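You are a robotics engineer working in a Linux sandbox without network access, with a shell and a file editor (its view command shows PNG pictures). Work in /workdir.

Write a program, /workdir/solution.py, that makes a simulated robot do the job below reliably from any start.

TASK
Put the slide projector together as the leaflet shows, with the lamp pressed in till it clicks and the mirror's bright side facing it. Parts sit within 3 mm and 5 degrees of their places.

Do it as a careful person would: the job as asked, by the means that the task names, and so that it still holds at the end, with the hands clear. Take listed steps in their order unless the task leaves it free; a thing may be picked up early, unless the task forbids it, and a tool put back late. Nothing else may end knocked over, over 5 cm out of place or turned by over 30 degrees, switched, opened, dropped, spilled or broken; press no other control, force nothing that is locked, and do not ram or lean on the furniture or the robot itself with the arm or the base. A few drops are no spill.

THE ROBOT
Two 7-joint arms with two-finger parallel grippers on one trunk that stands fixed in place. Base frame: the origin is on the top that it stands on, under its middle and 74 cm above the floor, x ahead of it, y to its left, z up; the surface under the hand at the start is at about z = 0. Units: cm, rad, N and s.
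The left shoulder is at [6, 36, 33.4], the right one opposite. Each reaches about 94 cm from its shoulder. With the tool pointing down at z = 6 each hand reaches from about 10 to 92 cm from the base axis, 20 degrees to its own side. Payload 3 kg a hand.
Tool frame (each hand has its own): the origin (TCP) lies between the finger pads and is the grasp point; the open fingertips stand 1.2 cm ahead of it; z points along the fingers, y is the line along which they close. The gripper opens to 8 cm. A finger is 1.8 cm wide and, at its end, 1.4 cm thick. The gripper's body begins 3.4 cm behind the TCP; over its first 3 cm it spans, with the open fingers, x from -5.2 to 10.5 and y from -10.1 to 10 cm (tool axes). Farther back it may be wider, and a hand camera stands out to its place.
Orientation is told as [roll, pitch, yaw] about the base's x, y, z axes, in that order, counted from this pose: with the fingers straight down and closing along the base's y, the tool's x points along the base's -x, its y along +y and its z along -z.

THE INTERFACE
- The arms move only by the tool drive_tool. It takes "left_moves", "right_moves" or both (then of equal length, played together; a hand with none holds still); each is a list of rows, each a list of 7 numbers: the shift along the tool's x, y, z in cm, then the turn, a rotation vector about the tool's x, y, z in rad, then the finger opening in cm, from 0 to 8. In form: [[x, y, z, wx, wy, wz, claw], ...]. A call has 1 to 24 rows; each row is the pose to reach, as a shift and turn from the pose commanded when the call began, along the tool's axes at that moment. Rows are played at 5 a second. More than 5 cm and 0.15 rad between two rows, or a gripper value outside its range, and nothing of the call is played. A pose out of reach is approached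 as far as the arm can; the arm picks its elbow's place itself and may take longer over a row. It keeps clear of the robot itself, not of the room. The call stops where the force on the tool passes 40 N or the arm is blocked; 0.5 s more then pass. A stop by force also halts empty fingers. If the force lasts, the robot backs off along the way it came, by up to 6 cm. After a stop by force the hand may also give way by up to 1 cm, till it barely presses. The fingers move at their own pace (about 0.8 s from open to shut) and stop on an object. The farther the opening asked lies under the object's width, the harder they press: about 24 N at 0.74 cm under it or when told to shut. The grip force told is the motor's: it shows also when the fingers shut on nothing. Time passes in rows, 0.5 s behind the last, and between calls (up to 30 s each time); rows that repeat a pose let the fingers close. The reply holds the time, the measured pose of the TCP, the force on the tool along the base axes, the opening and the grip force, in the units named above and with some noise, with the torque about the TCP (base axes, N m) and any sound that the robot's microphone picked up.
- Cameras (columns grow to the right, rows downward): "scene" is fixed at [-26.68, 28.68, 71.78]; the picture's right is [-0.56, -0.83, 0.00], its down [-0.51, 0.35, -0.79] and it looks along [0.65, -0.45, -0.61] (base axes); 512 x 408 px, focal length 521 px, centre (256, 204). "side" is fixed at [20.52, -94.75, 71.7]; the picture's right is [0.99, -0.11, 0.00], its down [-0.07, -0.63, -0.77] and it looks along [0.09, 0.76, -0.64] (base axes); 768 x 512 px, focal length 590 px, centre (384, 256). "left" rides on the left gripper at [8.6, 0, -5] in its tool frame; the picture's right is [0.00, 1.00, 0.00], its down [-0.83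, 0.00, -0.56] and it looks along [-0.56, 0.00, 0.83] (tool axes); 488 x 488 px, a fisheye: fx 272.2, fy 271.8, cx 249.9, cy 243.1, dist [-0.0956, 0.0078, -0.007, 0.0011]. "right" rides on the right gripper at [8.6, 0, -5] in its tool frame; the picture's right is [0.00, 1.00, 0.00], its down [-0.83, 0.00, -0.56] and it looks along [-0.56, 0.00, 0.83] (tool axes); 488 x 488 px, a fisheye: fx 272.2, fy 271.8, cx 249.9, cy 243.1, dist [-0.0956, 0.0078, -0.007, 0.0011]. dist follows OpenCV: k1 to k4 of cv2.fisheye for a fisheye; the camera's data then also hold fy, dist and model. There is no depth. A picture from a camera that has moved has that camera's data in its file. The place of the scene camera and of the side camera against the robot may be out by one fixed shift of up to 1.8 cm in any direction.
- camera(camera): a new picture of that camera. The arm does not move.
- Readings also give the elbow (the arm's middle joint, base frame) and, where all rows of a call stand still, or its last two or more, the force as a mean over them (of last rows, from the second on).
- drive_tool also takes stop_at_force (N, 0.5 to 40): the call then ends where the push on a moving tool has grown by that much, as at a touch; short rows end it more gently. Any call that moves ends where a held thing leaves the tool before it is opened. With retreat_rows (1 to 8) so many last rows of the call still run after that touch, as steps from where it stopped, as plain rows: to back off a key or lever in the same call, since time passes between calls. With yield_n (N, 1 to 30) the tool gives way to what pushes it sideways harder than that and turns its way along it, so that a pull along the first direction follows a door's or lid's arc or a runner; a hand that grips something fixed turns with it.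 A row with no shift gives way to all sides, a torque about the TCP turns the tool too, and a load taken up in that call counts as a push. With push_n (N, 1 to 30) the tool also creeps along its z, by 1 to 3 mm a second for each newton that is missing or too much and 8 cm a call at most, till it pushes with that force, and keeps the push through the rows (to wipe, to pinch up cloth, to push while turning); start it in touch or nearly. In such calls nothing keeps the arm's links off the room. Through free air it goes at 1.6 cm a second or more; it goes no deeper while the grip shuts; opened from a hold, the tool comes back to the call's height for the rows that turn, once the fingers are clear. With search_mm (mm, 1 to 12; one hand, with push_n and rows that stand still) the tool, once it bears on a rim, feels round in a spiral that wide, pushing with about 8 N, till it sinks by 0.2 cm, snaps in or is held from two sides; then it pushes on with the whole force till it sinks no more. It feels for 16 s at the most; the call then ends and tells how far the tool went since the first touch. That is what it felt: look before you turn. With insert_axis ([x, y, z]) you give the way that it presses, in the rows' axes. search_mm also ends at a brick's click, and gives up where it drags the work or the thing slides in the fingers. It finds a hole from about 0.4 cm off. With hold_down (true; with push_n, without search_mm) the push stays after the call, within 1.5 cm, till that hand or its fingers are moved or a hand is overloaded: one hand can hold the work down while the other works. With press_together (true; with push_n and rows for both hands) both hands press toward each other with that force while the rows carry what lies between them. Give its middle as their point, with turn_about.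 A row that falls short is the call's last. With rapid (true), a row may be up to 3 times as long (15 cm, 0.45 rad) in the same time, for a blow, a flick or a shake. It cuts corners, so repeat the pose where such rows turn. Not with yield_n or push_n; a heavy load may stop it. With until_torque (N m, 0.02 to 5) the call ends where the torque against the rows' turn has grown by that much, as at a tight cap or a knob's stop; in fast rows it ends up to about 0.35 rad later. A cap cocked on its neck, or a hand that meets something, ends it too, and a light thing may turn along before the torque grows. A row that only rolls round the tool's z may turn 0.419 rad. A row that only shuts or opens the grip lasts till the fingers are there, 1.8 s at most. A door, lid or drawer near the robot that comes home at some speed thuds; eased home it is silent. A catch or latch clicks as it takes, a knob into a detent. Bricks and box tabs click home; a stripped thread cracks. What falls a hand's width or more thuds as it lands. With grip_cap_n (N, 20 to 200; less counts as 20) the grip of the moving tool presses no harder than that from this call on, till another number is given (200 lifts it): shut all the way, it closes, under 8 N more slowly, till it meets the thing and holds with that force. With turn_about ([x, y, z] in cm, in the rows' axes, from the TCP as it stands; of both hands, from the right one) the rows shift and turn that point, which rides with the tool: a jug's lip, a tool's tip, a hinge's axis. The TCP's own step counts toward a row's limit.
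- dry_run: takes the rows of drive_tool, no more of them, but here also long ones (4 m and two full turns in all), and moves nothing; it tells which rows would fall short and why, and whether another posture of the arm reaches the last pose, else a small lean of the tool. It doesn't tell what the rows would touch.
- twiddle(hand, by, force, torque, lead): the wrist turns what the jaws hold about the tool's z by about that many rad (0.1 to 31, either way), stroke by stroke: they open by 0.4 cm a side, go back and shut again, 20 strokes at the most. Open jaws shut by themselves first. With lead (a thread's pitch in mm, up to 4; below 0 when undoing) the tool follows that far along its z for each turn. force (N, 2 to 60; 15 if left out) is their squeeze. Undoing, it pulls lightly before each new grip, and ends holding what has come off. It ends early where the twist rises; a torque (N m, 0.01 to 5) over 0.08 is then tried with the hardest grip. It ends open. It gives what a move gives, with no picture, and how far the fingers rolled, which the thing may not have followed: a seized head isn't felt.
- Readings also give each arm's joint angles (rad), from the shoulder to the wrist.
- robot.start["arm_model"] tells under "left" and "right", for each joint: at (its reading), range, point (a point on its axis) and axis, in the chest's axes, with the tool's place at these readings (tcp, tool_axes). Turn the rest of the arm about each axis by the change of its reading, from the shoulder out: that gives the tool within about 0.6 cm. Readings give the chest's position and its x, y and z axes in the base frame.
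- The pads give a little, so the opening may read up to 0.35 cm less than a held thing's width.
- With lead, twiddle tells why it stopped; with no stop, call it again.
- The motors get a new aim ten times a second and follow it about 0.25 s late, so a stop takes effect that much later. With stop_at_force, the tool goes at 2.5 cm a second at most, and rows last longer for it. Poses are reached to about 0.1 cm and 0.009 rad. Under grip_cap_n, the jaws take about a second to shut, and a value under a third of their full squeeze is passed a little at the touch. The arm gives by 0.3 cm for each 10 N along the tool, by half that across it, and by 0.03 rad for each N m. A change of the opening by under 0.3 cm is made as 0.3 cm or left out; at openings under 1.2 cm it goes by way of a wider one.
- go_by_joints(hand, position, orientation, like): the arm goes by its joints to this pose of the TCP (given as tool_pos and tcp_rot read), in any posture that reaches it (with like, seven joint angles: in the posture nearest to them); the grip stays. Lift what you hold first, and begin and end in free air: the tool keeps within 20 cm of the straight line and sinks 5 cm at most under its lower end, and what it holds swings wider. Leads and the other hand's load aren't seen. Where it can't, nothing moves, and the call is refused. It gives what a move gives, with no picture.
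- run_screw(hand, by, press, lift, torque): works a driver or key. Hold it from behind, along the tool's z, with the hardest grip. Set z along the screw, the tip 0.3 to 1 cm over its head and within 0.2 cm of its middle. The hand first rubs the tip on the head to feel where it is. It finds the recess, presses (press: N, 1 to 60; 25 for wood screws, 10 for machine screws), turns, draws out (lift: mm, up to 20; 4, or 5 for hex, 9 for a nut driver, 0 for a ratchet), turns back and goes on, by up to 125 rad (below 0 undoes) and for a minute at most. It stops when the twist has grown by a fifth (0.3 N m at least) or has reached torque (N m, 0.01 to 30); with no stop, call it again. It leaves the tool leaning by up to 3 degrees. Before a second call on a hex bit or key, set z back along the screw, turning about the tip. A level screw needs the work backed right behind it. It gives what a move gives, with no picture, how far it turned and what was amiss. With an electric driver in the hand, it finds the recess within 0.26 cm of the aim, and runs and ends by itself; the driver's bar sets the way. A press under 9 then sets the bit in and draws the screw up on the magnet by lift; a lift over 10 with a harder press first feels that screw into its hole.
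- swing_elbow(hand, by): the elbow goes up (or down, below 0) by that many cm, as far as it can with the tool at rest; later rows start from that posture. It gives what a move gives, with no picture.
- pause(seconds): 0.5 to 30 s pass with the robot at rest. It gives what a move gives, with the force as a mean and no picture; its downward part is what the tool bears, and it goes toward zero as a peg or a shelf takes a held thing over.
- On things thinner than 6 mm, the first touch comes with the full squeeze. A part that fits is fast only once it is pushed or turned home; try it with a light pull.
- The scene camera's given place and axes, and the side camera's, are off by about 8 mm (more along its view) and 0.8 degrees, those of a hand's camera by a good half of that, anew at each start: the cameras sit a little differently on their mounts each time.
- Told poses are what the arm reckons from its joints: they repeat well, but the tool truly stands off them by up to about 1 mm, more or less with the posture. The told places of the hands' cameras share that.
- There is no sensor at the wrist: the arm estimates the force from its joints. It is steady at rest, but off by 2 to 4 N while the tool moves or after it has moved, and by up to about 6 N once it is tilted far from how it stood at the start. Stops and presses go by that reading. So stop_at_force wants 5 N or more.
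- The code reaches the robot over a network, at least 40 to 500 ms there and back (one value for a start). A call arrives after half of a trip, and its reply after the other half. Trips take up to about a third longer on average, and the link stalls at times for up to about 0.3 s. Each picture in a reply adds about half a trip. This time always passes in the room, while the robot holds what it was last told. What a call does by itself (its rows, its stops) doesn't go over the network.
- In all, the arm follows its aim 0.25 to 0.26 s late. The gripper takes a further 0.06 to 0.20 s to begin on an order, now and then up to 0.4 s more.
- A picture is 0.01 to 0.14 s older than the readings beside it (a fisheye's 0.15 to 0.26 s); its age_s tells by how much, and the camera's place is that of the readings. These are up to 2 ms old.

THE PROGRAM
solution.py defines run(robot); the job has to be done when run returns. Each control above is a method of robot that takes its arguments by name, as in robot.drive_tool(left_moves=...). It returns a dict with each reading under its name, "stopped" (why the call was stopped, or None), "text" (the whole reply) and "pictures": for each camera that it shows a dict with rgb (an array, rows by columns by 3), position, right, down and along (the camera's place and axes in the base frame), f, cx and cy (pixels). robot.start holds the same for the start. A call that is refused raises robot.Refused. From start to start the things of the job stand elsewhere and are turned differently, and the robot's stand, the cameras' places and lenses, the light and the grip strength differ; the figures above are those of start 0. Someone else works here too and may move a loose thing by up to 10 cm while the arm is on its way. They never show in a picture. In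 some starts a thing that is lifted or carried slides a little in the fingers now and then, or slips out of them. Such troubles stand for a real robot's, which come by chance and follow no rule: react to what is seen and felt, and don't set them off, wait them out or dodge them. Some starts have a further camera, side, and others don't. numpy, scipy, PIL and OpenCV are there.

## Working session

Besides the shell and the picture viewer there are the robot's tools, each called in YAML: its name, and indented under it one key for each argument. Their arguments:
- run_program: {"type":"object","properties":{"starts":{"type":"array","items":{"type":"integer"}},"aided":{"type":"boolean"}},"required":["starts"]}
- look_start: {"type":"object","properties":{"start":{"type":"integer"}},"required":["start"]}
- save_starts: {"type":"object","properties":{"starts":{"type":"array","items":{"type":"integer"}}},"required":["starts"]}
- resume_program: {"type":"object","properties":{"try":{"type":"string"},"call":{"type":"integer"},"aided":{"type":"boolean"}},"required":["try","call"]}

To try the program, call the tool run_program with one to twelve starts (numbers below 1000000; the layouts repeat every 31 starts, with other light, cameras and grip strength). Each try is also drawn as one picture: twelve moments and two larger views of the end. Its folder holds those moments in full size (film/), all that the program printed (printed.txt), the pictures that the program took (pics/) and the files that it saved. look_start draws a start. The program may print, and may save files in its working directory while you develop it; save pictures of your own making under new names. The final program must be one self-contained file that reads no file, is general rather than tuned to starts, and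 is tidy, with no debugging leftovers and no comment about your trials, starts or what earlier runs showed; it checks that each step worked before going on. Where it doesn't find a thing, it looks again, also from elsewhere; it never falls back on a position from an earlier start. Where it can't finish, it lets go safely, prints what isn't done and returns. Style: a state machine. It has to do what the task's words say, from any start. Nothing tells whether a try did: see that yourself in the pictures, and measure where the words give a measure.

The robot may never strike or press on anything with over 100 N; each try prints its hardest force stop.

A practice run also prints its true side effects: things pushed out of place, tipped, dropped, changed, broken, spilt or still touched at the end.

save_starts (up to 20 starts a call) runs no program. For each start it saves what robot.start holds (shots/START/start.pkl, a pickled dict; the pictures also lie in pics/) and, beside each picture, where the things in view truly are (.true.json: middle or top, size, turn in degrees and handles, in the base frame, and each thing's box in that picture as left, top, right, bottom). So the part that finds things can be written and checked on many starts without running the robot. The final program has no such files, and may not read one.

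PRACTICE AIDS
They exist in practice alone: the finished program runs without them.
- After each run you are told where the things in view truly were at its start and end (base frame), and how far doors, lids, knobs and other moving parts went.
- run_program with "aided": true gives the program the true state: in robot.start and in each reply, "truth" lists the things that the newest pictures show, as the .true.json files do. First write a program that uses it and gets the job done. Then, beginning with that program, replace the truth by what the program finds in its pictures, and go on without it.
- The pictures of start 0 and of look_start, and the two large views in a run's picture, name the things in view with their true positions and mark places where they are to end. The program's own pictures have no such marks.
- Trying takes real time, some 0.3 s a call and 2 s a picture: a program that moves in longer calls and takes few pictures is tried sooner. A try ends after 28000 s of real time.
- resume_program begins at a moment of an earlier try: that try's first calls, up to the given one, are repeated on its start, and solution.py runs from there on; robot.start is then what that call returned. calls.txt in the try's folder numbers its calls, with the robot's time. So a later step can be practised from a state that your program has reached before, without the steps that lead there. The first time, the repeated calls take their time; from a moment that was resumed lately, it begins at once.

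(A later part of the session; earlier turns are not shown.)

```bash
cd /workdir && cat src/00_head.py src/20_vision.py src/25_things.py
```

```text
"""Assemble the slide projector with two 7-joint arms (units: cm, rad, N)."""
import collections
import contextlib
import dataclasses
import functools
import heapq
import itertools
import math

import cv2
import numpy as np
from scipy import ndimage
from scipy.spatial.transform import Rotation

EX, EY, EZ = np.eye(3)


# --------------------------------------------------------------------------
# Geometry: poses are 4 x 4 matrices in the base frame
# --------------------------------------------------------------------------

def unit(v):
    v = np.asarray(v, float)
    return v / (np.linalg.norm(v, axis=-1, keepdims=True) + 1e-12)


def pose(position=(0, 0, 0), rotation=None):
    T = np.eye(4)
    T[:3, 3] = position
    if rotation is not None:
        T[:3, :3] = rotation
    return T


def shift(x=0.0, y=0.0, z=0.0):
    return pose((x, y, z))


def turn(axis, angle):
    return pose(rotation=Rotation.from_rotvec(unit(axis) * angle).as_matrix())


def twist(x):
    """Pose from a shift and a rotation vector, or a stack of poses from a stack of them."""
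    x = np.asarray(x, float)
    T = np.tile(np.eye(4), x.shape[:-1] + (1, 1))
    T[..., :3, 3], T[..., :3, :3] = x[..., :3], Rotation.from_rotvec(x[..., 3:]).as_matrix()
    return T


def motions(**amounts):
    """A stack of poses, each made of shifts (x, y, z) and turns (rx, ry, rz) in the order given."""
    axes = dict(zip(('x', 'y', 'z', 'rx', 'ry', 'rz'), np.eye(6)))
    return functools.reduce(np.matmul, [twist(np.outer(values, axes[name])) for name, values in amounts.items()])


def untwist(T):
    return np.r_[T[:3, 3], Rotation.from_matrix(T[:3, :3]).as_rotvec()]


def inv(T):
    return pose(-T[:3, 3] @ T[:3, :3], T[:3, :3].T)


def apply(T, points):
    return np.asarray(points, float) @ T[:3, :3].T + T[:3, 3]


def frame(position, z, x_hint):
    """Pose with this z axis, and its x axis as near to x_hint as can be."""
    z = unit(z)
    y = unit(np.cross(z, x_hint))
    return pose(position, np.column_stack([np.cross(y, z), y, z]))


def between(A, B, s):
    """The pose at fraction s of the straight way from A to B."""
    return A @ twist(s * untwist(inv(A) @ B))


def gap(A, B):
    """Distance and angle between two poses."""
    x = untwist(inv(A) @ B)
    return np.linalg.norm(x[:3]), np.linalg.norm(x[3:])


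def heading(v):
    return math.atan2(v[1], v[0])


def flat(x, y, z, yaw):
    return shift(x, y, z) @ turn(EZ, yaw)


def boxes(*spans):
    """Boxes from (x0, x1, y0, y1, z0, z1): their poses and their half sizes."""
    spans = np.array(spans, float).reshape(-1, 3, 2)
    return (np.array([pose(c) for c in spans.mean(2)]).reshape(-1, 4, 4),
            np.abs(spans[..., 1] - spans[..., 0]) / 2)


def moved(T, solid):
    return T @ solid[0], solid[1]


def joined(solids):
    solids = [boxes()] + list(solids)
    return np.concatenate([s[0] for s in solids]), np.concatenate([s[1] for s in solids])


def in_frames(points, frames):
    """Each point in each of the frames."""
    axes = frames[:, :3, :3]
    local = points @ axes.transpose(1, 0, 2).reshape(3, -1) - np.einsum('bi,bij->bj', frames[:, :3, 3], axes).ravel()
    return local.reshape(*points.shape[:-1], len(frames), 3)


def point_gaps(points, solid):
    """Distance of each point from the nearest box, negative inside."""
    d = np.abs(in_frames(points, solid[0])) - solid[1]
    return (np.linalg.norm(np.maximum(d, 0), axis=-1) + np.minimum(d.max(-1), 0)).min(-1)


def box_gaps(poses, solid, obstacles, far=4.0):
    """Least gap (up to far) between a solid at each pose and the obstacles."""
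    A = poses[:, None] @ solid[0]
    B, half_b = obstacles
    local = in_frames(A[..., :3, 3], B)
    rough = np.linalg.norm(np.maximum(np.abs(local) - half_b, 0), axis=-1)
    n, a, b = np.nonzero(rough - np.linalg.norm(solid[1], axis=1)[:, None] < far)
    gaps = np.full(len(poses), float(far))
    if len(n):
        R = B[b, :3, :3].transpose(0, 2, 1) @ A[n, a, :3, :3]
        t, ha, hb, size = local[n, a, b], solid[1][a], half_b[b], np.abs(R)
        best = np.maximum(
            (np.abs(t) - hb - np.einsum('kij,kj->ki', size, ha)).max(1),
            (np.abs(np.einsum('ki,kij->kj', t, R)) - ha - np.einsum('ki,kij->kj', hb, size)).max(1))
        for i, j in itertools.product(range(3), repeat=2):
            i1, i2, j1, j2 = (i + 1) % 3, (i + 2) % 3, (j + 1) % 3, (j + 2) % 3
            apart = (np.abs(t[:, i2] * R[:, i1, j] - t[:, i1] * R[:, i2, j])
                     - hb[:, i1] * size[:, i2, j] - hb[:, i2] * size[:, i1, j]
                     - ha[:, j1] * size[:, i, j2] - ha[:, j2] * size[:, i, j1])
            length = np.hypot(R[:, i1, j], R[:, i2, j])
            best = np.maximum(best, np.where(length > 0.02, apart / (length + 1e-9), -np.inf))
        np.minimum.at(gaps, n, best)
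    return gaps


def cheapest(options, weigh, estimate, patience):
    """The (cost, result) of least cost among (cost, item) options, or None.

    weigh(item) gives (further cost, result) or None; estimate(item) is a quick guess at that
    further cost. Once there is a result, only so many more items are weighed.
    """
    queue = [(cost, k, cost, item, False) for k, (cost, item) in enumerate(options) if cost < math.inf]
    heapq.heapify(queue)
    best = None
    while queue and patience > 0 and queue[0][0] < (best[0] if best else math.inf):
        _, k, cost, item, estimated = heapq.heappop(queue)
        if not estimated:
            heapq.heappush(queue, (cost + estimate(item), k, cost, item, True))
            continue
        outcome = weigh(item)
        if outcome and (best is None or cost + outcome[0] < best[0]):
            best = cost + outcome[0], outcome[1]
        patience -= best is not None
    return best


# --------------------------------------------------------------------------
# Seeing: coloured shapes are matched to the pictures of the hand cameras
# --------------------------------------------------------------------------

# Per shade: mean and spread of redness, yellowness and brightness (all logarithmic), against the table's wood.
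COLOURS = {
    'table': [((0.005, 0.02, -0.15), (0.022, 0.05, 0.4)), ((0.01, 0.06, -1.0), (0.035, 0.07, 0.35))],
    'board': [((-0.05, -0.055, 0.05), (0.016, 0.04, 0.4))],
    'cream': [((-0.075, -0.19, 0.2), (0.02, 0.05, 0.35))],
    'brass': [((-0.25, 0.6, -0.45), (0.1, 0.28, 0.45))],
    'grey': [((-0.05, -0.32, 0.05), (0.035, 0.055, 0.4))],
    'black': [((-0.015, -0.3, -1.05), (0.04, 0.1, 0.4)), ((0.0, -0.08, -1.55), (0.045, 0.13, 0.3))],
    'red': [((0.8, -0.1, -0.6), (0.2, 0.13, 0.45))],
    'green': [((-0.75, 0.08, -0.6), (0.22, 0.11, 0.4))],
    'blue': [((-0.05, -0.85, -0.62), (0.08, 0.14, 0.4))],
}
# The channels of a judged picture: the colours, any other colour, and a lens, which looks black or blue.
HUES = [*COLOURS, None, 'lens']
ANY = HUES.index(None)
WOOD = (0.1, 0.44, 4.65)
# Edges are sought within so many pixels of where they are expected, round by round.
REACHES = (5, 3, 2, 1.5)


def block(colour, x0, x1, y0, y1, z0, z1, bevel=0.0):
    corners = lambda b, z: [(x0 + b, y0 + b, z), (x1 - b, y0 + b, z), (x1 - b, y1 - b, z), (x0 + b, y1 - b, z)]
    return colour, np.array([corners(0, z0), corners(bevel, z1)], float)


def drum(colour, z0, z1, r0, r1=None, at=np.eye(4)):
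    angles = np.arange(20) * math.tau / 20
    ring = lambda r, z: np.column_stack([r * np.cos(angles), r * np.sin(angles), np.full(20, z)])
    return colour, apply(at, [ring(r0 * 1.006, z0), ring((r1 or r0) * 1.006, z1)])


class Hull:
    """Convex pieces, each bounded by planes, for casting rays at."""

    def __init__(self, normals, offsets, firsts):
        self.normals, self.offsets, self.firsts = normals, offsets, firsts

    @classmethod
    def around(cls, solid):
        frames, half = solid
        axes = frames[:, :3, :3].transpose(0, 2, 1)
        normals = np.concatenate([axes, -axes], 1)
        offsets = np.einsum('bij,bj->bi', normals, frames[:, :3, 3]) + np.tile(half, 2)
        return cls(normals.reshape(-1, 3), offsets.ravel(), np.arange(len(half)) * 6)

    def cast(self, eye, rays):
        """The distance to the first hit of each ray (inf for none) and the plane that is hit."""
        slope = rays @ self.normals.T
        reach = (self.offsets - self.normals @ eye) / np.where(np.abs(slope) < 1e-9, 1e-9, slope)
        entering = np.where(slope < -1e-9, reach, -np.inf)
        enter = np.maximum.reduceat(entering, self.firsts, axis=1)
        leave = np.minimum.reduceat(np.where(slope < -1e-9, np.inf, reach), self.firsts, axis=1)
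        depth = np.where((enter < leave) & (enter > 0), enter, np.inf).min(1)
        return depth, (entering == depth[:, None]).argmax(1)


class Shape(Hull):
    """What a thing looks like: coloured pieces, with points on their faces, their edges and in a halo around."""

    def __init__(self, *pieces, step=0.35, halo_below=math.inf):
        normals, offsets, firsts, colours, triangles, edges = [], [], [], [], [], []
        for colour, (lower, upper) in pieces:
            first, n = len(normals), len(lower)
            firsts.append(first)
            faces = [np.array([lower[k], lower[(k + 1) % n], upper[(k + 1) % n], upper[k]]) for k in range(n)]
            for face in faces + [lower[::-1], upper]:
                triangles += [(len(normals), face[0], face[k], face[k + 1]) for k in range(1, len(face) - 1)]
                normals.append(unit(np.cross(face[1] - face[0], face[2] - face[1])))
                offsets.append(normals[-1] @ face[0])
                colours.append(HUES.index(colour))
            for k, (a, b, c, d) in enumerate(faces if colour else []):
                for p, q, other in ((a, b, n), (d, c, n + 1), (b, c, (k + 1) % n)):
                    count = max(1, round(np.linalg.norm(q - p) / step))
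                    edges += [(p + (q - p) * (i + 0.5) / count, unit(q - p), normals[first + k],
                               normals[first + other], [colours[-1]] * 3) for i in range(count)]
        super().__init__(np.array(normals), np.array(offsets), np.array(firsts))
        self.pieces, self.colours = pieces, np.array(colours)
        *self.edges, hues = np.array(edges).transpose(1, 0, 2)
        self.corners = np.concatenate([piece[1].reshape(-1, 3) for piece in pieces])
        self.spots = self.sprinkle(triangles)
        points, _, first, second = self.edges
        outward = unit(first + second)
        outermost = (outward @ self.corners.T).max(1) < (points * outward).sum(1) + 0.3
        pick = np.random.default_rng(0).permutation(np.flatnonzero(outermost & (points[:, 2] < halo_below)))
        self.halo = (points + 1.8 * step * outward)[pick], first[pick], second[pick], hues[pick, 0].astype(int)

    def sprinkle(self, triangles, count=4000):
        """Points, normals and colours on the outer faces; small patches get more than their share."""
        random = np.random.default_rng(0)
        plane, a, b, c = (np.array(column) for column in zip(*triangles))
        area = np.linalg.norm(np.cross(b - a, c - a), axis=1)
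        weight = area / np.sqrt(np.bincount(self.colours[plane], area))[self.colours[plane]]
        pick = random.choice(len(area), count, p=weight / weight.sum())
        points = np.einsum('ni,inj->nj', random.dirichlet([1.6] * 3, count), np.array([a, b, c])[:, pick])
        plane = plane[pick]
        outside = (points + 0.02 * self.normals[plane]) @ self.normals.T - self.offsets
        keep = (np.maximum.reduceat(outside, self.firsts, axis=1).min(1) > 0) & (self.colours[plane] != ANY)
        return points[keep], self.normals[plane[keep]], self.colours[plane[keep]]


class View:
    """A fisheye picture from a hand's camera, with the colour of each pixel judged."""

    def __init__(self, arm, picture):
        self.arm, self.tool = arm, arm.tool
        self.focal = np.array([picture['f'], picture['fy']])
        self.centre = np.array([picture['cx'], picture['cy']])
        self.angles = np.linspace(0, 1.2, 300)
        self.radii = self.angles * np.polyval([*picture['dist'][::-1], 1], self.angles ** 2)
        self.rgb = picture['rgb'].astype(np.float32)
        self.size = np.array(self.rgb.shape[1::-1])
        self.robot = Hull.around(arm.in_sight())
        self.judge_colours()

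    def judge_colours(self):
        light = np.log(cv2.GaussianBlur(self.rgb, (0, 0), 0.7) + 3)
        tint = light @ np.array([[1, 0, 1 / 3], [-1.5, 1, 1 / 3], [0.5, -1, 1 / 3]], np.float32)
        wood = tint[(np.abs(tint - WOOD) < (0.06, 0.15, 1.1)).all(2)]
        if len(wood) > 5000:
            self.arm.wood = np.median(wood, axis=0)
        self.tint = tint - self.arm.wood
        odds = [sum((1 + (((self.tint - mean) / spread) ** 2).sum(2) / 6) ** -4.5 / np.prod(spread)
                    for mean, spread in shades) for shades in COLOURS.values()]
        odds = np.dstack(odds + [np.full(tint.shape[:2], 0.05)])
        chance = (odds / odds.sum(2, keepdims=True)).astype(np.float32)
        self.chance = np.dstack([chance, chance[..., HUES.index('black')] + chance[..., HUES.index('blue')]])

    @property
    def pose(self):
        return self.tool @ self.arm.mount

    def pixels(self, points):
        """Pixel places of points given in the camera's frame."""
        across = np.hypot(points[..., 0], points[..., 1]) + 1e-9
        radius = np.interp(np.arctan2(across, points[..., 2]), self.angles, self.radii)
        return points[..., :2] * (radius / across)[..., None] * self.focal + self.centre

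    def rays(self, pixels):
        """Directions of pixels in the camera's frame."""
        xy = (pixels - self.centre) / self.focal
        angle = np.interp(np.linalg.norm(xy, axis=-1), self.radii, self.angles)[..., None]
        return np.concatenate([unit(xy) * np.sin(angle), np.cos(angle)], -1)

    def shows(self, pixels):
        return (np.linalg.norm(pixels - self.centre, axis=-1) < 0.475 * self.size.min())

    def open_depth(self, pixels, others):
        """How far the pixels can see before the robot or another thing is in the way."""
        C = self.pose
        rays = self.rays(pixels) @ C[:3, :3].T
        depth = self.robot.cast(C[:3, 3], rays)[0]
        for thing in others:
            shape, into = thing.kind.shape, inv(thing.pose)
            eye, turned = apply(into, C[:3, 3]), rays @ into[:3, :3].T
            near = np.linalg.norm(np.cross(turned, eye), axis=1) < np.linalg.norm(shape.corners, axis=1).max()
            depth[near] = np.minimum(depth[near], shape.cast(eye, turned[near])[0])
        return np.where(self.shows(pixels), depth, 0)

    def shows_well(self, thing, others, within=27):
        """Whether a thing is near, and mostly in sight."""
        local = apply(inv(self.pose) @ thing.pose, thing.kind.shape.spots[0][:60])
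        distance = np.linalg.norm(local, axis=1)
        return distance.mean() < within and np.mean(self.open_depth(self.pixels(local), others) > distance) > 0.7

    def depth_map(self, others, cell=6):
< truncated lines 339-461 >
... = sum(view.likeness(self.shape, part, count, depth)
                                              for view, depth in zip(self.views, self.depths))
            rates.append(right / (faces + 0.03 * count) * (1 - 0.9 * (spilt + 0.01 * count) / (around + 0.02 * count)))
        return np.concatenate(rates)

    def near_colour(self, points, colour, radius):
        """Which points have that colour near them in each view that shows them."""
        shown, near = 0, 0
        for view, depth in zip(self.views, self.depths):
            away = ndimage.distance_transform_edt(view.chance[..., HUES.index(colour)] < 0.6)
            local = apply(inv(view.pose), points)
            distance = np.linalg.norm(local, axis=1)
            x, y = np.clip(view.pixels(local), 0, view.size - 1).astype(int).T
            seen = distance < depth[y, x]
            shown, near = shown + seen, near + seen * (away[y, x] * distance < radius * view.focal[0])
        return near > 0.5 * shown

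    def polish(self, T, spread, about=None, rounds=7):
        """Climb from a pose to a better one by ever smaller random steps; nothing sinks into the table."""
        about = pose(T[:3, 3]) if about is None else about
        x = np.zeros(6)
        for k in range(rounds):
            tries = x + self.random.normal(size=(90, 6)) * spread * 0.75 ** k
            poses = about @ twist(tries) @ inv(about) @ T
            sunk = -(poses[:, 2, :3] @ self.shape.corners.T).min(1) - poses[:, 2, 3]
            rates = self.rate(poses) - 0.003 * ((tries / spread) ** 2).sum(1) - 0.3 * np.maximum(sunk - 0.1, 0)
            x = tries[np.argsort(-rates)[:9]].mean(0)
        return about @ twist(x) @ inv(about) @ T

    def settle(self, T, spread, about=None, reaches=REACHES):
        """Fit to the edges; return the pose and its merit from colours and edges together."""
        T, quality = refine(self.shape, T, self.views, self.others, spread, about, reaches)
        return T, math.sqrt(quality * self.rate(T[None], 400)[0])

    def fits_near(self, starts, spread, about=None, reaches=REACHES):
        """The fits, each with its merit, from some poses, each taken as it is and polished."""
        starts = [*starts, *(self.polish(T, spread, about) for T in starts)]
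        return [self.settle(T, spread, about, reaches) for T in starts]

    def best_near(self, starts, spread):
        return max(self.fits_near(starts, np.array(spread)), key=lambda fit: fit[1])

    def vacant(self, poses):
        """Which poses are not taken by another thing."""
        points = self.shape.spots[0][:12] @ poses[:, :3, :3].transpose(0, 2, 1) + poses[:, None, :3, 3]
        taken = joined([boxes((0, 1, 0, 1, -99, -98))] + [thing.solid for thing in self.others])
        return (point_gaps(points, taken) < 0.4).mean(1) < 0.6

    def search(self, kind, rests, area):
        """The best pose, and its merit, of a kind that rests somewhere in the area (x0, x1, y0, y1)."""
        step = 0.25 * kind.girth
        grid = np.stack(np.meshgrid(np.arange(*area[:2], step), np.arange(*area[2:], step), [0.0]), -1).reshape(-1, 3)
        poses = [np.zeros((0, 4, 4))]
        for rest in rests:
            places = grid[self.near_colour(grid + rest[:3, 3], kind.colour, kind.span)]
            turned = np.array([turn(EZ, yaw) @ rest for yaw in np.arange(24) * math.tau / 24])
            poses.append(np.tile(turned, (len(places), 1, 1)))
            poses[-1][:, :3, 3] += np.repeat(places, 24, axis=0)
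        poses = np.concatenate(poses)
        poses = poses[np.argsort(-self.rate(poses, 30))[:3000]]
        poses = poses[self.vacant(poses)][:1500]
        poses = poses[np.argsort(-self.rate(poses))]
        found = []
        for _ in range(12):
            if not len(poses) or len(found) == 6:
                break
            T = self.polish(poses[0], np.array([step, step, *kind.play[:3], 0.2]))
            if self.vacant(T[None])[0]:
                found.append((self.rate(T[None], 400)[0], T))
            alike = np.linalg.norm(poses[:, :3, 3] - poses[0, :3, 3], axis=1) < 2.5 * step
            poses = poses[~(alike & (poses[:, :3, kind.axis] @ poses[0, :3, kind.axis] > 0.8))]
        fits = [self.settle(T, [step, step, *kind.play, 0.2]) for rate, T in found
                if rate >= 0.8 * max(rate for rate, _ in found)]
        return max((fit for fit in fits if self.vacant(fit[0][None])[0]), key=lambda fit: fit[1], default=(None, 0.0))


# --------------------------------------------------------------------------
# The kit: what its parts look like, how they rest and where they can be held
# --------------------------------------------------------------------------

ALONG_X = turn(EY, math.pi / 2)
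HALF_TURN = turn(EZ, math.pi)
SPINS = [turn(EZ, k * math.tau / 24) for k in range(24)]

# A rough grasp is only good for shifting a part out of a tight corner.
Grasp = collections.namedtuple('Grasp', 'pose width cost rough', defaults=[False])


@dataclasses.dataclass(eq=False)
class Kind:
    name: str
    shape: Shape
    solid: tuple                # boxes to keep clear of
    colour: str                 # the colour that gives it away ...
    span: float                 # ... within this distance of its origin
    girth: float                # the size of its finest feature
    rests: tuple = (np.eye(4),)  # how it may stand on the table, the usual way first
    level: float = 0.0          # the likely height of what it stands on
    play: tuple = (0.05, 0.003, 0.003)  # how far height and tilt may differ from that
    axis: int = 0               # its axis that points the way it is turned
    twins: tuple = (np.eye(4),)  # turns that leave it the same
    grasps: tuple = ()
    bulk: tuple = ()            # of a round part: its width, its length and how far the fingers may pass its axis

    @property
    def round(self):
        return self.axis == 2


@dataclasses.dataclass(eq=False)
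class Thing:
    kind: Kind
    pose: np.ndarray
    fitted: bool = False

    @property
    def solid(self):
        return moved(self.pose, self.kind.solid)


def holds(point, approach, closing, *more):
    """The two grasps, half a turn apart, that come in along approach and close along closing."""
    return [Grasp(frame(point, approach, s * np.cross(closing, approach)), *more) for s in (1, -1)]


def leaning(angle):
    return np.array([math.sin(angle), 0, -math.cos(angle)])


def across(height, angle, depth):
    """The point and approach of a grasp whose fingertips reach so deep beyond a round body's axis."""
    back = max(0, 1.2 * math.sin(angle) + 0.9 * abs(math.cos(angle)) - depth)
    return (-back, 0, height), leaning(angle)


def rough_holds(width, length, depth, count, random):
    """Random grasps of a round body that lies on its side: skewed across it, or from end to end."""
    draw = lambda *spans: (random.triangular(-1, 0, 1, (count, len(spans))) * spans).T
    height, lean, skew, roll, short = draw(0.48 * length, 1.2, 0.95, 0.6, 0.8)
    back = np.maximum(0, 1.2 * np.cos(lean) + 0.9 * np.abs(np.sin(lean)) - depth + np.abs(short))
    sideways = (EY, motions(z=height, rz=roll, rx=skew, x=-back, ry=lean),
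                (width + 1.8 * np.abs(np.sin(skew))) / np.cos(skew),
                0.1 * height ** 2 + 4 * skew ** 2 + 2 * np.abs(short))
    aside, lean, skew, roll, short = draw(0.7, 1.2, 0.2, 0.25, 0.8)
    endways = (EZ, motions(rz=lean, rx=skew, ry=roll, x=depth - 1.2 - np.abs(short), y=aside), np.full(count, length),
               0.8 + 2 * np.abs(aside) + 5 * np.abs(skew) + 2 * np.abs(short))
    return [Grasp(T @ grasp.pose, round(4 * span) / 4, cost, True) for closing, *family in (sideways, endways)
            for grasp in holds((0, 0, 0), EX, closing, 0, 0) for T, span, cost in zip(*family) if span < 7]


def plate(name, colour, thickness, twins=(np.eye(4), HALF_TURN)):
    t = thickness / 2
    shape = Shape(block(colour, -t, t, -2.8, 2.8, -3, 2.8), block(colour, -t, t, -1.2, 1.2, 2.7, 4),
                  drum(None, -t - 0.03, t + 0.03, 2.25, at=ALONG_X))
    grasps = []
    for angle in (0, 0.3, -0.3, 0.6, -0.6):
        for height, cost in ((1.25, 0), (2, 1.2), (2.8, 2.2)):
            grasps += holds((0, 0, height), leaning(angle), EY, 5.6, cost + 2 * abs(angle))
    for angle, (height, cost) in itertools.product((0, 0.15, -0.15, 0.3, -0.3, 0.6, -0.6), ((4, 3), (4.3, 3.8))):
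        grasps += holds((0, 0, height), leaning(angle)[[1, 0, 2]], EX, thickness, cost + 2 * abs(angle))
    for height, angle, side in itertools.product((0, 1.5, 2.5), (0.8, 1.0, 1.3, 1.57, 1.9), (np.eye(4), HALF_TURN)):
        grasps += [grasp._replace(pose=side @ grasp.pose)
                   for grasp in holds(*across(height, angle, t - 0.18), EY, 5.6, 4 + 0.2 * height)]
    rests = shift(z=3), shift(z=t) @ ALONG_X, shift(z=t) @ ALONG_X @ HALF_TURN
    return Kind(name, shape, boxes((-t, t, -2.8, 2.8, -3, 2.8), (-t, t, -1.2, 1.2, 2.8, 4)), colour, 3.5, 3.2,
                rests[:4 - len(twins)], 0.8, (0.3, 0.04, 0.04), twins=twins, grasps=grasps)


def lamp():
    shape = Shape(drum('brass', -3.32, -1.52, 0.95), drum('grey', -1.52, -0.9, 0.95, 1.29),
                  drum('grey', -0.9, 2.3, 1.29), drum('black', 2.3, 2.95, 1.25, 1.11),
                  drum('black', 2.95, 3.33, 1.11, 0.45), step=0.25)
    grasps = [grasp for height, angle in itertools.product((1.2, 0.4, 1.8), np.radians((0, 25, 40, 45, 55, 63, 68)))
              for grasp in holds(*across(height, angle, 1.05), EY, 2.5, 0.3 * abs(height - 1.2))]
    return Kind('lamp', shape, boxes((-1.3, 1.3, -1.3, 1.3, -1.3, 3.35), (-0.9, 0.9, -0.9, 0.9, -3.35, -1.3)),
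                'brass', 3.5, 2.6, (shift(z=1.3) @ ALONG_X, shift(z=3.33)), 0.4, (0.5, 0.12, 0.12), 2, SPINS, grasps,
                (2.5, 6.7, 1.05))


def barrel():
    shape = Shape(drum('black', -3.3, 1.65, 1.8), drum('grey', -1.5, -0.76, 2.05), drum('grey', 1.65, 3.38, 2.15),
                  drum('lens', 3.38, 3.41, 1.78), drum('lens', -3.33, -3.3, 1.45), step=0.25)
    grasps = [grasp for depth, cost in ((1.7, 0), (1.2, 0.4), (0.7, 3)) for angle in np.radians(range(45, 136, 15))
              for grasp in holds(*across(2.6, angle, depth), EY, 4.3, cost)]
    rests = shift(z=2.15) @ ALONG_X, shift(z=3.38), shift(z=3.38) @ ALONG_X @ ALONG_X
    return Kind('lens barrel', shape, boxes((-2.1, 2.1, -2.1, 2.1, -3.4, 3.4)), 'lens', 2.0, 3.6,
                rests, 0.4, (0.5, 0.12, 0.12), 2, SPINS, grasps, (4.2, 6.8, 1.2))


def hood():
    shape = Shape(block('cream', -8.54, 8.54, -3.48, 3.48, -3.9, 3.75), drum('black', 3.75, 6, 1.7, at=shift(-3.7)),
                  drum(None, 8.5, 8.57, 1.9, at=shift(z=-0.9) @ ALONG_X), block(None, -6.9, -0.7, -3.5, 3.5, -1, 2.3))
    grasps = [grasp for x, angle in itertools.product((0, 2), (0, 0.3, -0.3, 0.55, -0.55))
              for grasp in holds((x, 0, 2.95), leaning(angle), EY, 7.0, 0.3 * x + 2 * abs(angle))]
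    for spin, angle in itertools.product(SPINS[::2], (0, 0.35, -0.35, 0.65, -0.65, 0.9, -0.9)):
        chimney = shift(-3.7) @ spin @ frame((0, 0, 5.3 + 0.25 * abs(angle)), leaning(angle), EX)
        grasps.append(Grasp(chimney, 3.4, 2.5 + abs(angle), True))
    rests = shift(z=3.9), *(shift(z=3.5) @ turn(EX, side * math.pi / 2) for side in (1, -1))
    return Kind('hood', shape, boxes((-8.55, 8.55, -3.5, 3.5, -3.9, 3.8), (-5.4, -2, -1.7, 1.7, 3.8, 6.2)), 'black',
                5.0, 5.0, rests, 0.5, (0.6, 0.12, 0.12), grasps=grasps)


def bed():
    fittings = [(x0, x1, s * 2.3, s * 3.2, 2.3, 5) for x0, x1 in ((-13.1, 3.3), (5.1, 7.3)) for s in (-1, 1)]
    fittings += [(9.25, 13, -2.35, 2.35, 2.3, 3.6), (9.25, 13, -2.35, -1.8, 2.3, 5.7), (9.25, 13, 1.8, 2.35, 2.3, 5.7)]
    shape = Shape(block('grey', -15.5, 15.5, -5.5, 5.5, 0, 2.1), block('grey', -15.5, 15.5, -5.5, 5.5, 2.1, 2.4, 0.3),
                  drum('grey', 2.3, 3.3, 1.6, at=shift(-8.6)),
                  *(block('grey', -13.04, 3.24, y - 0.15, y + 0.15, 2.3, 4.7) for y in (-3.02, 3.02)),
                  *(block(None, *span[:2], *sorted(span[2:4]), *span[4:]) for span in fittings[2:]),
                  step=0.5, halo_below=2.5)
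    solid = boxes((-15.5, 15.5, -5.5, 5.5, 0, 2.4), (-10.2, -7, -1.6, 1.6, 2.4, 3.4), *fittings)
    return Kind('bed', shape, solid, 'grey', 2.0, 8.0)


def board(name, half_width, holder, racks=()):
    cheeks = [block(None, x + side - 0.25, x + side + 0.25, y - 2.25, y + 2.25, 0.7, 2.2)
              for x, y in racks for side in (-0.85, 0.85)]
    shape = Shape(block('board', -half_width, half_width, -15, 15, 0, 0.8),
                  block('grey', -4.5, 4.5, -14.85, -13.65, 0.7, 0.83), *cheeks, step=0.7)
    solid = boxes((-half_width, half_width, -15, 15, 0, 0.8), holder,
                  *((x - 1.4, x + 1.4, y - 2.25, y + 2.25, 0, 2.2) for x, y in racks))
    return Kind(name, shape, solid, 'board', 6.0, 8.0, axis=1)


def leaflet():
    colour, corners = block('grey', 0, 0.1, -21, 21, 0, 29.7)
    solid = moved(turn(EY, 0.47), boxes((0, 14, -21.3, 21.3, -0.3, 30)))
    return Kind('leaflet', Shape((colour, apply(turn(EY, 0.47), corners)), step=1.0), solid, 'grey', 4.0, 12.0)


LEAFLET, BED, LAMP, HOOD, BARREL = leaflet(), bed(), lamp(), hood(), barrel()
MIRROR = plate('mirror', 'blue', 0.8, twins=(np.eye(4),))
CONDENSER = plate('condenser', 'black', 1.2)
FILTER = plate('heat filter', 'green', 0.6)
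CARRIER = plate('slide carrier', 'red', 0.9)
HOOD_BOARD = board('hood board', 10, (-2.6, 1.5, -9.6, -4.6, 0, 3.4))
GLASS_BOARD = board('glass board', 8, (-5.5, -2.5, -10.5, -7.5, 0, 1.8),
                    racks=((4, -9), (4, 0), (4, 9), (-4, 0), (-4, 9)))

LEVELS = (0, 0.8, 2.4)

# The leaflet's steps: each part and its place in the bed's frame, whose x is the light's way.
STEPS = [(LAMP, shift(-8.6, 0, 5.78)),
         (MIRROR, shift(-12.2, 0, 5.4)),
         (CONDENSER, shift(-4.8, 0, 5.4)),
         (CONDENSER, shift(2.2, 0, 5.4)),
         (FILTER, shift(-1.3, 0, 5.4)),
         (HOOD, shift(-4.9, 0, 6.3)),
         (CARRIER, shift(6.2, 0, 5.4)),
         (BARREL, shift(11.83, 0, 5.4) @ ALONG_X)]


def squared(kind, T):
    """The same pose of a round part, with its x axis pointing down as far as it can."""
    return frame(T[:3, 3], T[:3, 2], -EZ if abs(T[2, 2]) < 0.9 else EX) if kind.round else T


def levelled(kind, T):
    """The nearest pose in which a thing rests squarely on the table, on a board or on the bed."""
    T = squared(kind, T)
    rest = max(kind.rests, key=lambda rest: rest[2, :3] @ T[2, :3])
    upright = Rotation.align_vectors([EZ], [T[:3, :3] @ rest[2, :3]])[0].as_matrix()
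    height = min(np.add(LEVELS, rest[2, 3]), key=lambda z: abs(z - T[2, 3]))
    return pose((*T[:2, 3], height), upright @ T[:3, :3])


def misfit(kind, A, B):
    """Distance and angle between two poses of a part, its symmetry aside."""
    if kind.round:
        return gap(A, B)[0], math.acos(np.clip(A[:3, 2] @ B[:3, 2], -1, 1))
    return min((gap(A @ twin, B) for twin in kind.twins), key=lambda pair: pair[1])
```

```bash
cd /workdir && sed -n 165,295p src/20_vision.py; cat src/28_scene.py
```

```text
        local = apply(inv(self.pose) @ thing.pose, thing.kind.shape.spots[0][:60])
        distance = np.linalg.norm(local, axis=1)
        return distance.mean() < within and np.mean(self.open_depth(self.pixels(local), others) > distance) > 0.7

    def depth_map(self, others, cell=6):
        grid = np.stack(np.meshgrid(*(np.arange(cell / 2, size + cell, cell) for size in self.size)), -1)
        depth = self.open_depth(grid.reshape(-1, 2), others).reshape(grid.shape[:2])
        return np.repeat(np.repeat(depth, cell, 0), cell, 1)

    def likeness(self, shape, poses, count, depth):
        """For each pose: the shape's colour and all that is in sight, on its faces and just around it."""
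        into = inv(self.pose) @ poses
        turned = into[:, :3, :3].transpose(0, 2, 1)
        sums = []
        for points, *normals, colours in ([part[:count] for part in group] for group in (shape.spots, shape.halo)):
            points = points @ turned + into[:, None, :3, 3]
            distance = np.linalg.norm(points, axis=-1)
            facing = [-np.einsum('nki,nki->nk', normal @ turned, points) / distance for normal in normals]
            weight = np.maximum(facing[0], 0) if len(facing) == 1 else facing[0] * facing[1] < 0.05
            x, y = np.moveaxis(np.clip(self.pixels(points) + 0.5, 0, self.size - 1).astype(int), -1, 0)
            weight = weight * (distance < depth[y, x] + 0.7)
            sums += [(weight * self.chance[y, x, colours]).sum(1), weight.sum(1)]
        return np.array(sums)

    def outline(self, shape, T, others):
        """The shape's edges in sight: points, their pixels, directions across, colours on both sides."""
        into = inv(self.pose) @ T
        eye = inv(into)[:3, 3]
        points, along, first, second = shape.edges
        front = [((eye - points) * normal).sum(1) > 0 for normal in (first, second)]
        keep = (front[0] != front[1]) | front[0] & ((first * second).sum(1) < 0.9)
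        points, along = points[keep], along[keep]
        distance = np.linalg.norm(points - eye, axis=1)
        pixels = self.pixels(apply(into, points))
        along = self.pixels(apply(into, points + 0.01 * along)) - pixels
        across = unit(along)[:, ::-1] * (1, -1)
        keep = shape.cast(eye, unit(points - eye))[0] > distance - 0.12
        keep &= np.linalg.norm(along, axis=1) * distance > 0.004 * self.focal[0]
        points, pixels, across, distance = points[keep], pixels[keep], across[keep], distance[keep]
        sides, keep = [], True
        for side in (-1, 1):
            depth, plane = shape.cast(eye, self.rays(pixels + 1.2 * side * across) @ into[:3, :3])
            sides.append((np.minimum(depth, 1e3), np.where(depth < 1e3, shape.colours[plane], -1), plane))
            keep &= self.open_depth(pixels + 2 * side * across, others) > distance - 0.5
        (depth_a, colour_a, plane_a), (depth_b, colour_b, plane_b) = sides
        crease = (shape.normals[plane_a] * shape.normals[plane_b]).sum(1) < 0.3
        keep &= (colour_a != colour_b) | (np.abs(depth_a - depth_b) > 1) | crease & (depth_a < 1e3)
        keep &= (colour_a != ANY) & (colour_b != ANY)
        return points[keep], pixels[keep], across[keep], np.column_stack([colour_a, colour_b])[keep]

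    def find_edges(self, pixels, across, colours, reach):
        """How far from each expected edge the likeliest real one lies, and how clear it is (0 to 1)."""
        steps = np.arange(-math.ceil(reach) - 3, math.ceil(reach) + 3.1, 0.5)
        line = pixels[:, None] + steps[:, None] * across[:, None]
        beside = across[:, None, ::-1] * (1, -1)
        profile = sum(cv2.remap(self.rgb, (line + k * beside).astype(np.float32), None, cv2.INTER_LINEAR)
                      for k in (-1.5, 0, 1.5)) / 3
        brightness = profile.mean((1, 2), keepdims=True) + 25
        profile = profile @ np.array([[0.5, 2, 0], [0.5, -2, 2], [0.5, 0, -2]]) / brightness
        change = np.linalg.norm(profile[:, 7:-3] - profile[:, 3:-7], axis=2)
        x, y = np.moveaxis(np.clip(line + 0.5, 0, self.size - 1).astype(int), -1, 0)
        fits = np.zeros_like(change)
        for side, colour in zip((1, -1), colours.T):
            chance = ndimage.uniform_filter1d(self.chance[y, x, colour[:, None]], 3)
            fits = np.maximum(fits, side * (chance[:, :-10] - chance[:, 10:]) * (colour >= 0)[:, None])
        fits = np.where((colours[:, 0] == colours[:, 1])[:, None], 0.5, 0.25 + 0.75 * fits)
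        clear = (fits * change / (change + 0.12))[:, 1:-1]
        before, peak, after, steps = change[:, :-2], change[:, 1:-1], change[:, 2:], steps[6:-6]
        clear *= (peak >= before) & (peak > after)
        best = np.arange(len(clear)), np.argmax(clear * np.exp(-0.7 * (steps / reach) ** 2), axis=1)
        lean = (after - before)[best] / ((2 * peak - before - after)[best] + 1e-9)
        return steps[best[1]] + 0.25 * np.clip(lean, -1, 1), clear[best]


def refine(shape, T, views, others, spread, about=None, reaches=REACHES, calibrate=False):
    """Fit a pose to the edges in the views; return it and how well it fits (0 to 1).

    spread is how far it may be off in the frame `about`; with calibrate the camera's mount is fitted too.
    """
    about = pose(T[:3, 3]) if about is None else about
    arm, mount = views[0].arm, views[0].arm.mount
    spread = np.r_[spread, [0.4, 0.4, 1.0, 0.008, 0.008, 0.008] if calibrate else []]
    x, quality = np.zeros(len(spread)), 0.0
    place = lambda x: about @ twist(x[:6]) @ inv(about) @ T
    for reach in reaches:
        marks = []
        for view in views:
            points, pixels, across, colours = view.outline(shape, place(x), others)
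            if len(points) > 5:
                offset, clear = view.find_edges(pixels, across, colours, reach)
                marks.append((view, points, pixels + offset[:, None] * across, across, clear))
        if not marks:
            return T, 0.0

        def misses(x):
            result = []
            for view, points, found, across, _ in marks:
                camera = view.tool @ mount @ twist(x[6:]) if calibrate else view.pose
                result.append(((view.pixels(apply(inv(camera) @ place(x), points)) - found) * across).sum(1))
            return np.concatenate(result)

        clear = np.concatenate([mark[4] for mark in marks])
        miss = misses(x)
        J = np.column_stack([misses(x + step) - miss for step in 1e-4 * np.eye(len(x))]) / 1e-4
        step = np.zeros(len(x))
        for tolerance in np.linspace(reach, 0.35 * reach, 6):
            weight = clear * min(1, 100 / len(clear)) / (1 + ((miss + J @ step) / tolerance) ** 2)
            step = np.linalg.solve((J.T * weight) @ J + np.diag(spread ** -2.0),
                                   -(J.T * weight) @ miss - x / spread ** 2)
        x = x + step
        quality = np.mean(clear / (1 + (miss + J @ step) ** 4))
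        if calibrate:
            arm.mount = mount @ twist(x[6:])
    return place(x), quality


class Matcher:
    """Rates poses of a shape by the colours that the views show there."""

    def __init__(self, shape, views, others):
        self.shape, self.views, self.others = shape, views, others
        self.depths = [view.depth_map(others) for view in views]
        self.random = np.random.default_rng(0)

    def rate(self, poses, count=120):
        rates = []
        for part in np.array_split(poses, 1 + len(poses) * count // 200000):
            right, faces, spilt, around = sum(view.likeness(self.shape, part, count, depth)
                                              for view, depth in zip(self.views, self.depths))
            rates.append(right / (faces + 0.03 * count) * (1 - 0.9 * (spilt + 0.01 * count) / (around + 0.02 * count)))
        return np.concatenate(rates)
# --------------------------------------------------------------------------
# What stands where
# --------------------------------------------------------------------------

WORK_AREA = (4, 72, -76, 36)
LEAST_MERIT = 0.33
# How a held part may have slid down and swung between the fingers, and how far off its edges may then be (px).
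SLIDES = [(0, 0), (1.2, 0), (0, 0.25), (0, -0.25), *itertools.product((0, 2), (-1, -0.5, 0.5, 1))]
CLOSE_UP = (14, 9, 5, 3, 2, 1.5)


def around(point, radius):
    return point[0] - radius, point[0] + radius, point[1] - radius, point[1] + radius


class Scene:
    """The things found so far."""

    def __init__(self):
        self.things = []

    def others(self, *left_out):
        return [thing for thing in self.things if thing not in left_out]

    def obstacles(self, *left_out):
        return joined(thing.solid for thing in self.others(*left_out))

    def loose(self, kind=None):
        """The parts that are not fitted yet, all of them or those of one kind."""
        return [thing for thing in self.things if thing.kind.grasps and not thing.fitted and kind in (None, thing.kind)]

    def find(self, kind, views, area=WORK_AREA, anyhow=False, least=LEAST_MERIT):
        """Search the views for one more thing of a kind, standing as usual or anyhow; return it, or None."""
        rests = [shift(z=kind.level) @ kind.rests[0]]
        if anyhow:
            rests = [shift(z=level) @ rest for rest in kind.rests for level in LEVELS]
        T, merit = Matcher(kind.shape, views, self.things).search(kind, rests, area)
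        if merit < least:
            return None
        self.things.append(Thing(kind, squared(kind, T)))
        return self.things[-1]

    def follow(self, part, views):
        """Fit a loose part to views, at rest or else leaning; tell whether it is still about where it was."""
        kind, others = part.kind, self.others(part)
        matcher = Matcher(kind.shape, views, others)
        T, merit = matcher.best_near([part.pose], [0.3, 0.3, 0.3, 0.06, 0.06, 0.08])
        at_rest = matcher.best_near([levelled(kind, T)], [0.3, 0.3, 0.02, 0.004, 0.004, 0.08])
        if at_rest[1] > 0.93 * merit:
            T, merit = at_rest
        if merit < LEAST_MERIT:
            return False
        part.pose = squared(kind, T)
        if kind is MIRROR and sum(bright_side(part.pose, view, others) for view in views) < -0.2:
            part.pose = part.pose @ HALF_TURN
        return True

    def follow_held(self, view, rough, known):
        """Fit the grip of the part in the view's own hand, as it was or else slid; tell whether it is seen there.

        A grip that is known from earlier views is only changed if the part has slid.
        """
        arm, part = view.arm, view.arm.held
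        matcher = Matcher(part.kind.shape, [view], self.others(part))
        spread = np.array([0.6, 0.1, 0.6, 0.1, 0.25, 0.3] if rough else [0.6, 0.04, 0.6, 0.015, 0.15, 0.015])
        starts = [shift(z=-drop) @ arm.tool @ turn(EY, angle) @ arm.grip for drop, angle in SLIDES]
        fits = matcher.fits_near(starts, spread, arm.tool, CLOSE_UP)
        T, merit = max(fits, key=lambda fit: fit[1] * (1 - 0.06 * min(2, gap(fit[0], part.pose)[0])))
        firm = matcher.settle(part.pose, [0.1, 0.04, 0.1, 0.008, 0.015, 0.008], arm.tool, CLOSE_UP[1:])
        if firm[1] > 0.9 * merit - 0.02:
            T, merit = part.pose if known else firm[0], firm[1]
        if merit < 0.5 * LEAST_MERIT:
            return False
        if part.kind.round:
            T = frame(T[:3, 3], T[:3, 2], part.pose[:3, 0])
        if part.kind is MIRROR and bright_side(T, view, self.others(part)) < -0.2:
            T = T @ HALF_TURN
        part.pose, arm.grip = T, inv(arm.tool) @ T
        return True

    def follow_bed(self, views, anywhere=False):
        """Fit the bed with the parts on it to views, near its place or anywhere about; move them if it has shifted."""
        bed, *_ = whole = [thing for thing in self.things if thing.kind is BED or thing.fitted]
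        into, others, starts = inv(bed.pose), self.others(*whole), [bed.pose]
        shape = Shape(*((colour, apply(into @ thing.pose, corners)) for thing in whole
                        for colour, corners in thing.kind.shape.pieces), step=0.5, halo_below=2.5)
        if anywhere:
            T, merit = Matcher(shape, views, others).search(BED, BED.rests, around(bed.pose[:, 3], 13))
            starts += [flat(*T[:2, 3], 0, heading(s * T[:, 0])) for s in (1, -1) if merit]
        spread = [0.4, 0.4, 0.003, 0.0003, 0.0003, 0.03]
        fits = [refine(shape, T, views, others, spread, T, (8, 5, 3, 2, 1.5)) for T in starts]
        T, quality = max(fits, key=lambda fit: fit[1])
        distance, angle = gap(T, bed.pose)
        if quality > 0.3 and distance + 12 * angle > 0.2:
            for thing in whole:
                thing.pose = T @ into @ thing.pose

    def update(self, view, wanted=None):
        """Follow the wanted part and those that a view shows well; one that has gone is searched for nearby.

        Any but the wanted part is left where it was unless it is clearly seen elsewhere.
        """
        gone = [part for part in self.loose() if (part is wanted or view.shows_well(part, self.others(part)))
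                and not self.follow(part, [view])]
        self.things = self.others(*gone)
        for part in gone:
            least = LEAST_MERIT if part is wanted else 1.3 * LEAST_MERIT
            found = self.find(part.kind, [view], around(part.pose[:, 3], 13), True, least)
            if not (found and self.follow(found, [view])):
                self.things = self.others(found) + ([] if part is wanted else [part])

    def clear_spots(self, obstacles, bed, count=5):
        """Places on the bare table, near the bed, with room around them."""
        grid = np.stack(np.meshgrid(np.arange(16, bed[0, 3] + 26, 2), np.arange(-48, 49, 2) + bed[1, 3], [0]), -1)
        grid = grid.reshape(-1, 3)
        room = point_gaps(grid + EZ / 2, joined([obstacles, STAND, FENCE]))
        merit = np.minimum(room, 11) - 0.08 * np.linalg.norm(grid - bed[:3, 3], axis=1)
        spots = []
        while len(spots) < count:
            spots.append(grid[np.argmax(merit)])
            merit[np.linalg.norm(grid - spots[-1], axis=1) < 13] = -np.inf
        return spots


def bright_side(T, view, others):
    """From 1 where the view shows the mirror's bright side to be its +x side, to -1 for its -x side."""
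    eye = apply(inv(T), view.pose[:3, 3])
    side = np.sign(eye[0])
    window = apply(T, [(0.45 * side, y, z) for y in np.linspace(-1.2, 1.2, 7) for z in np.linspace(-0.8, 1.4, 7)])
    local = apply(inv(view.pose), window)
    pixels = view.pixels(local)
    seen = view.open_depth(pixels, others) > np.linalg.norm(local, axis=1)
    if seen.mean() < 0.4 or abs(unit(eye)[0]) < 0.25:
        return 0.0
    x, y = (pixels[seen] + 0.5).astype(int).T
    return side * (1 - 2 * view.chance[y, x, HUES.index('blue')].mean())
```

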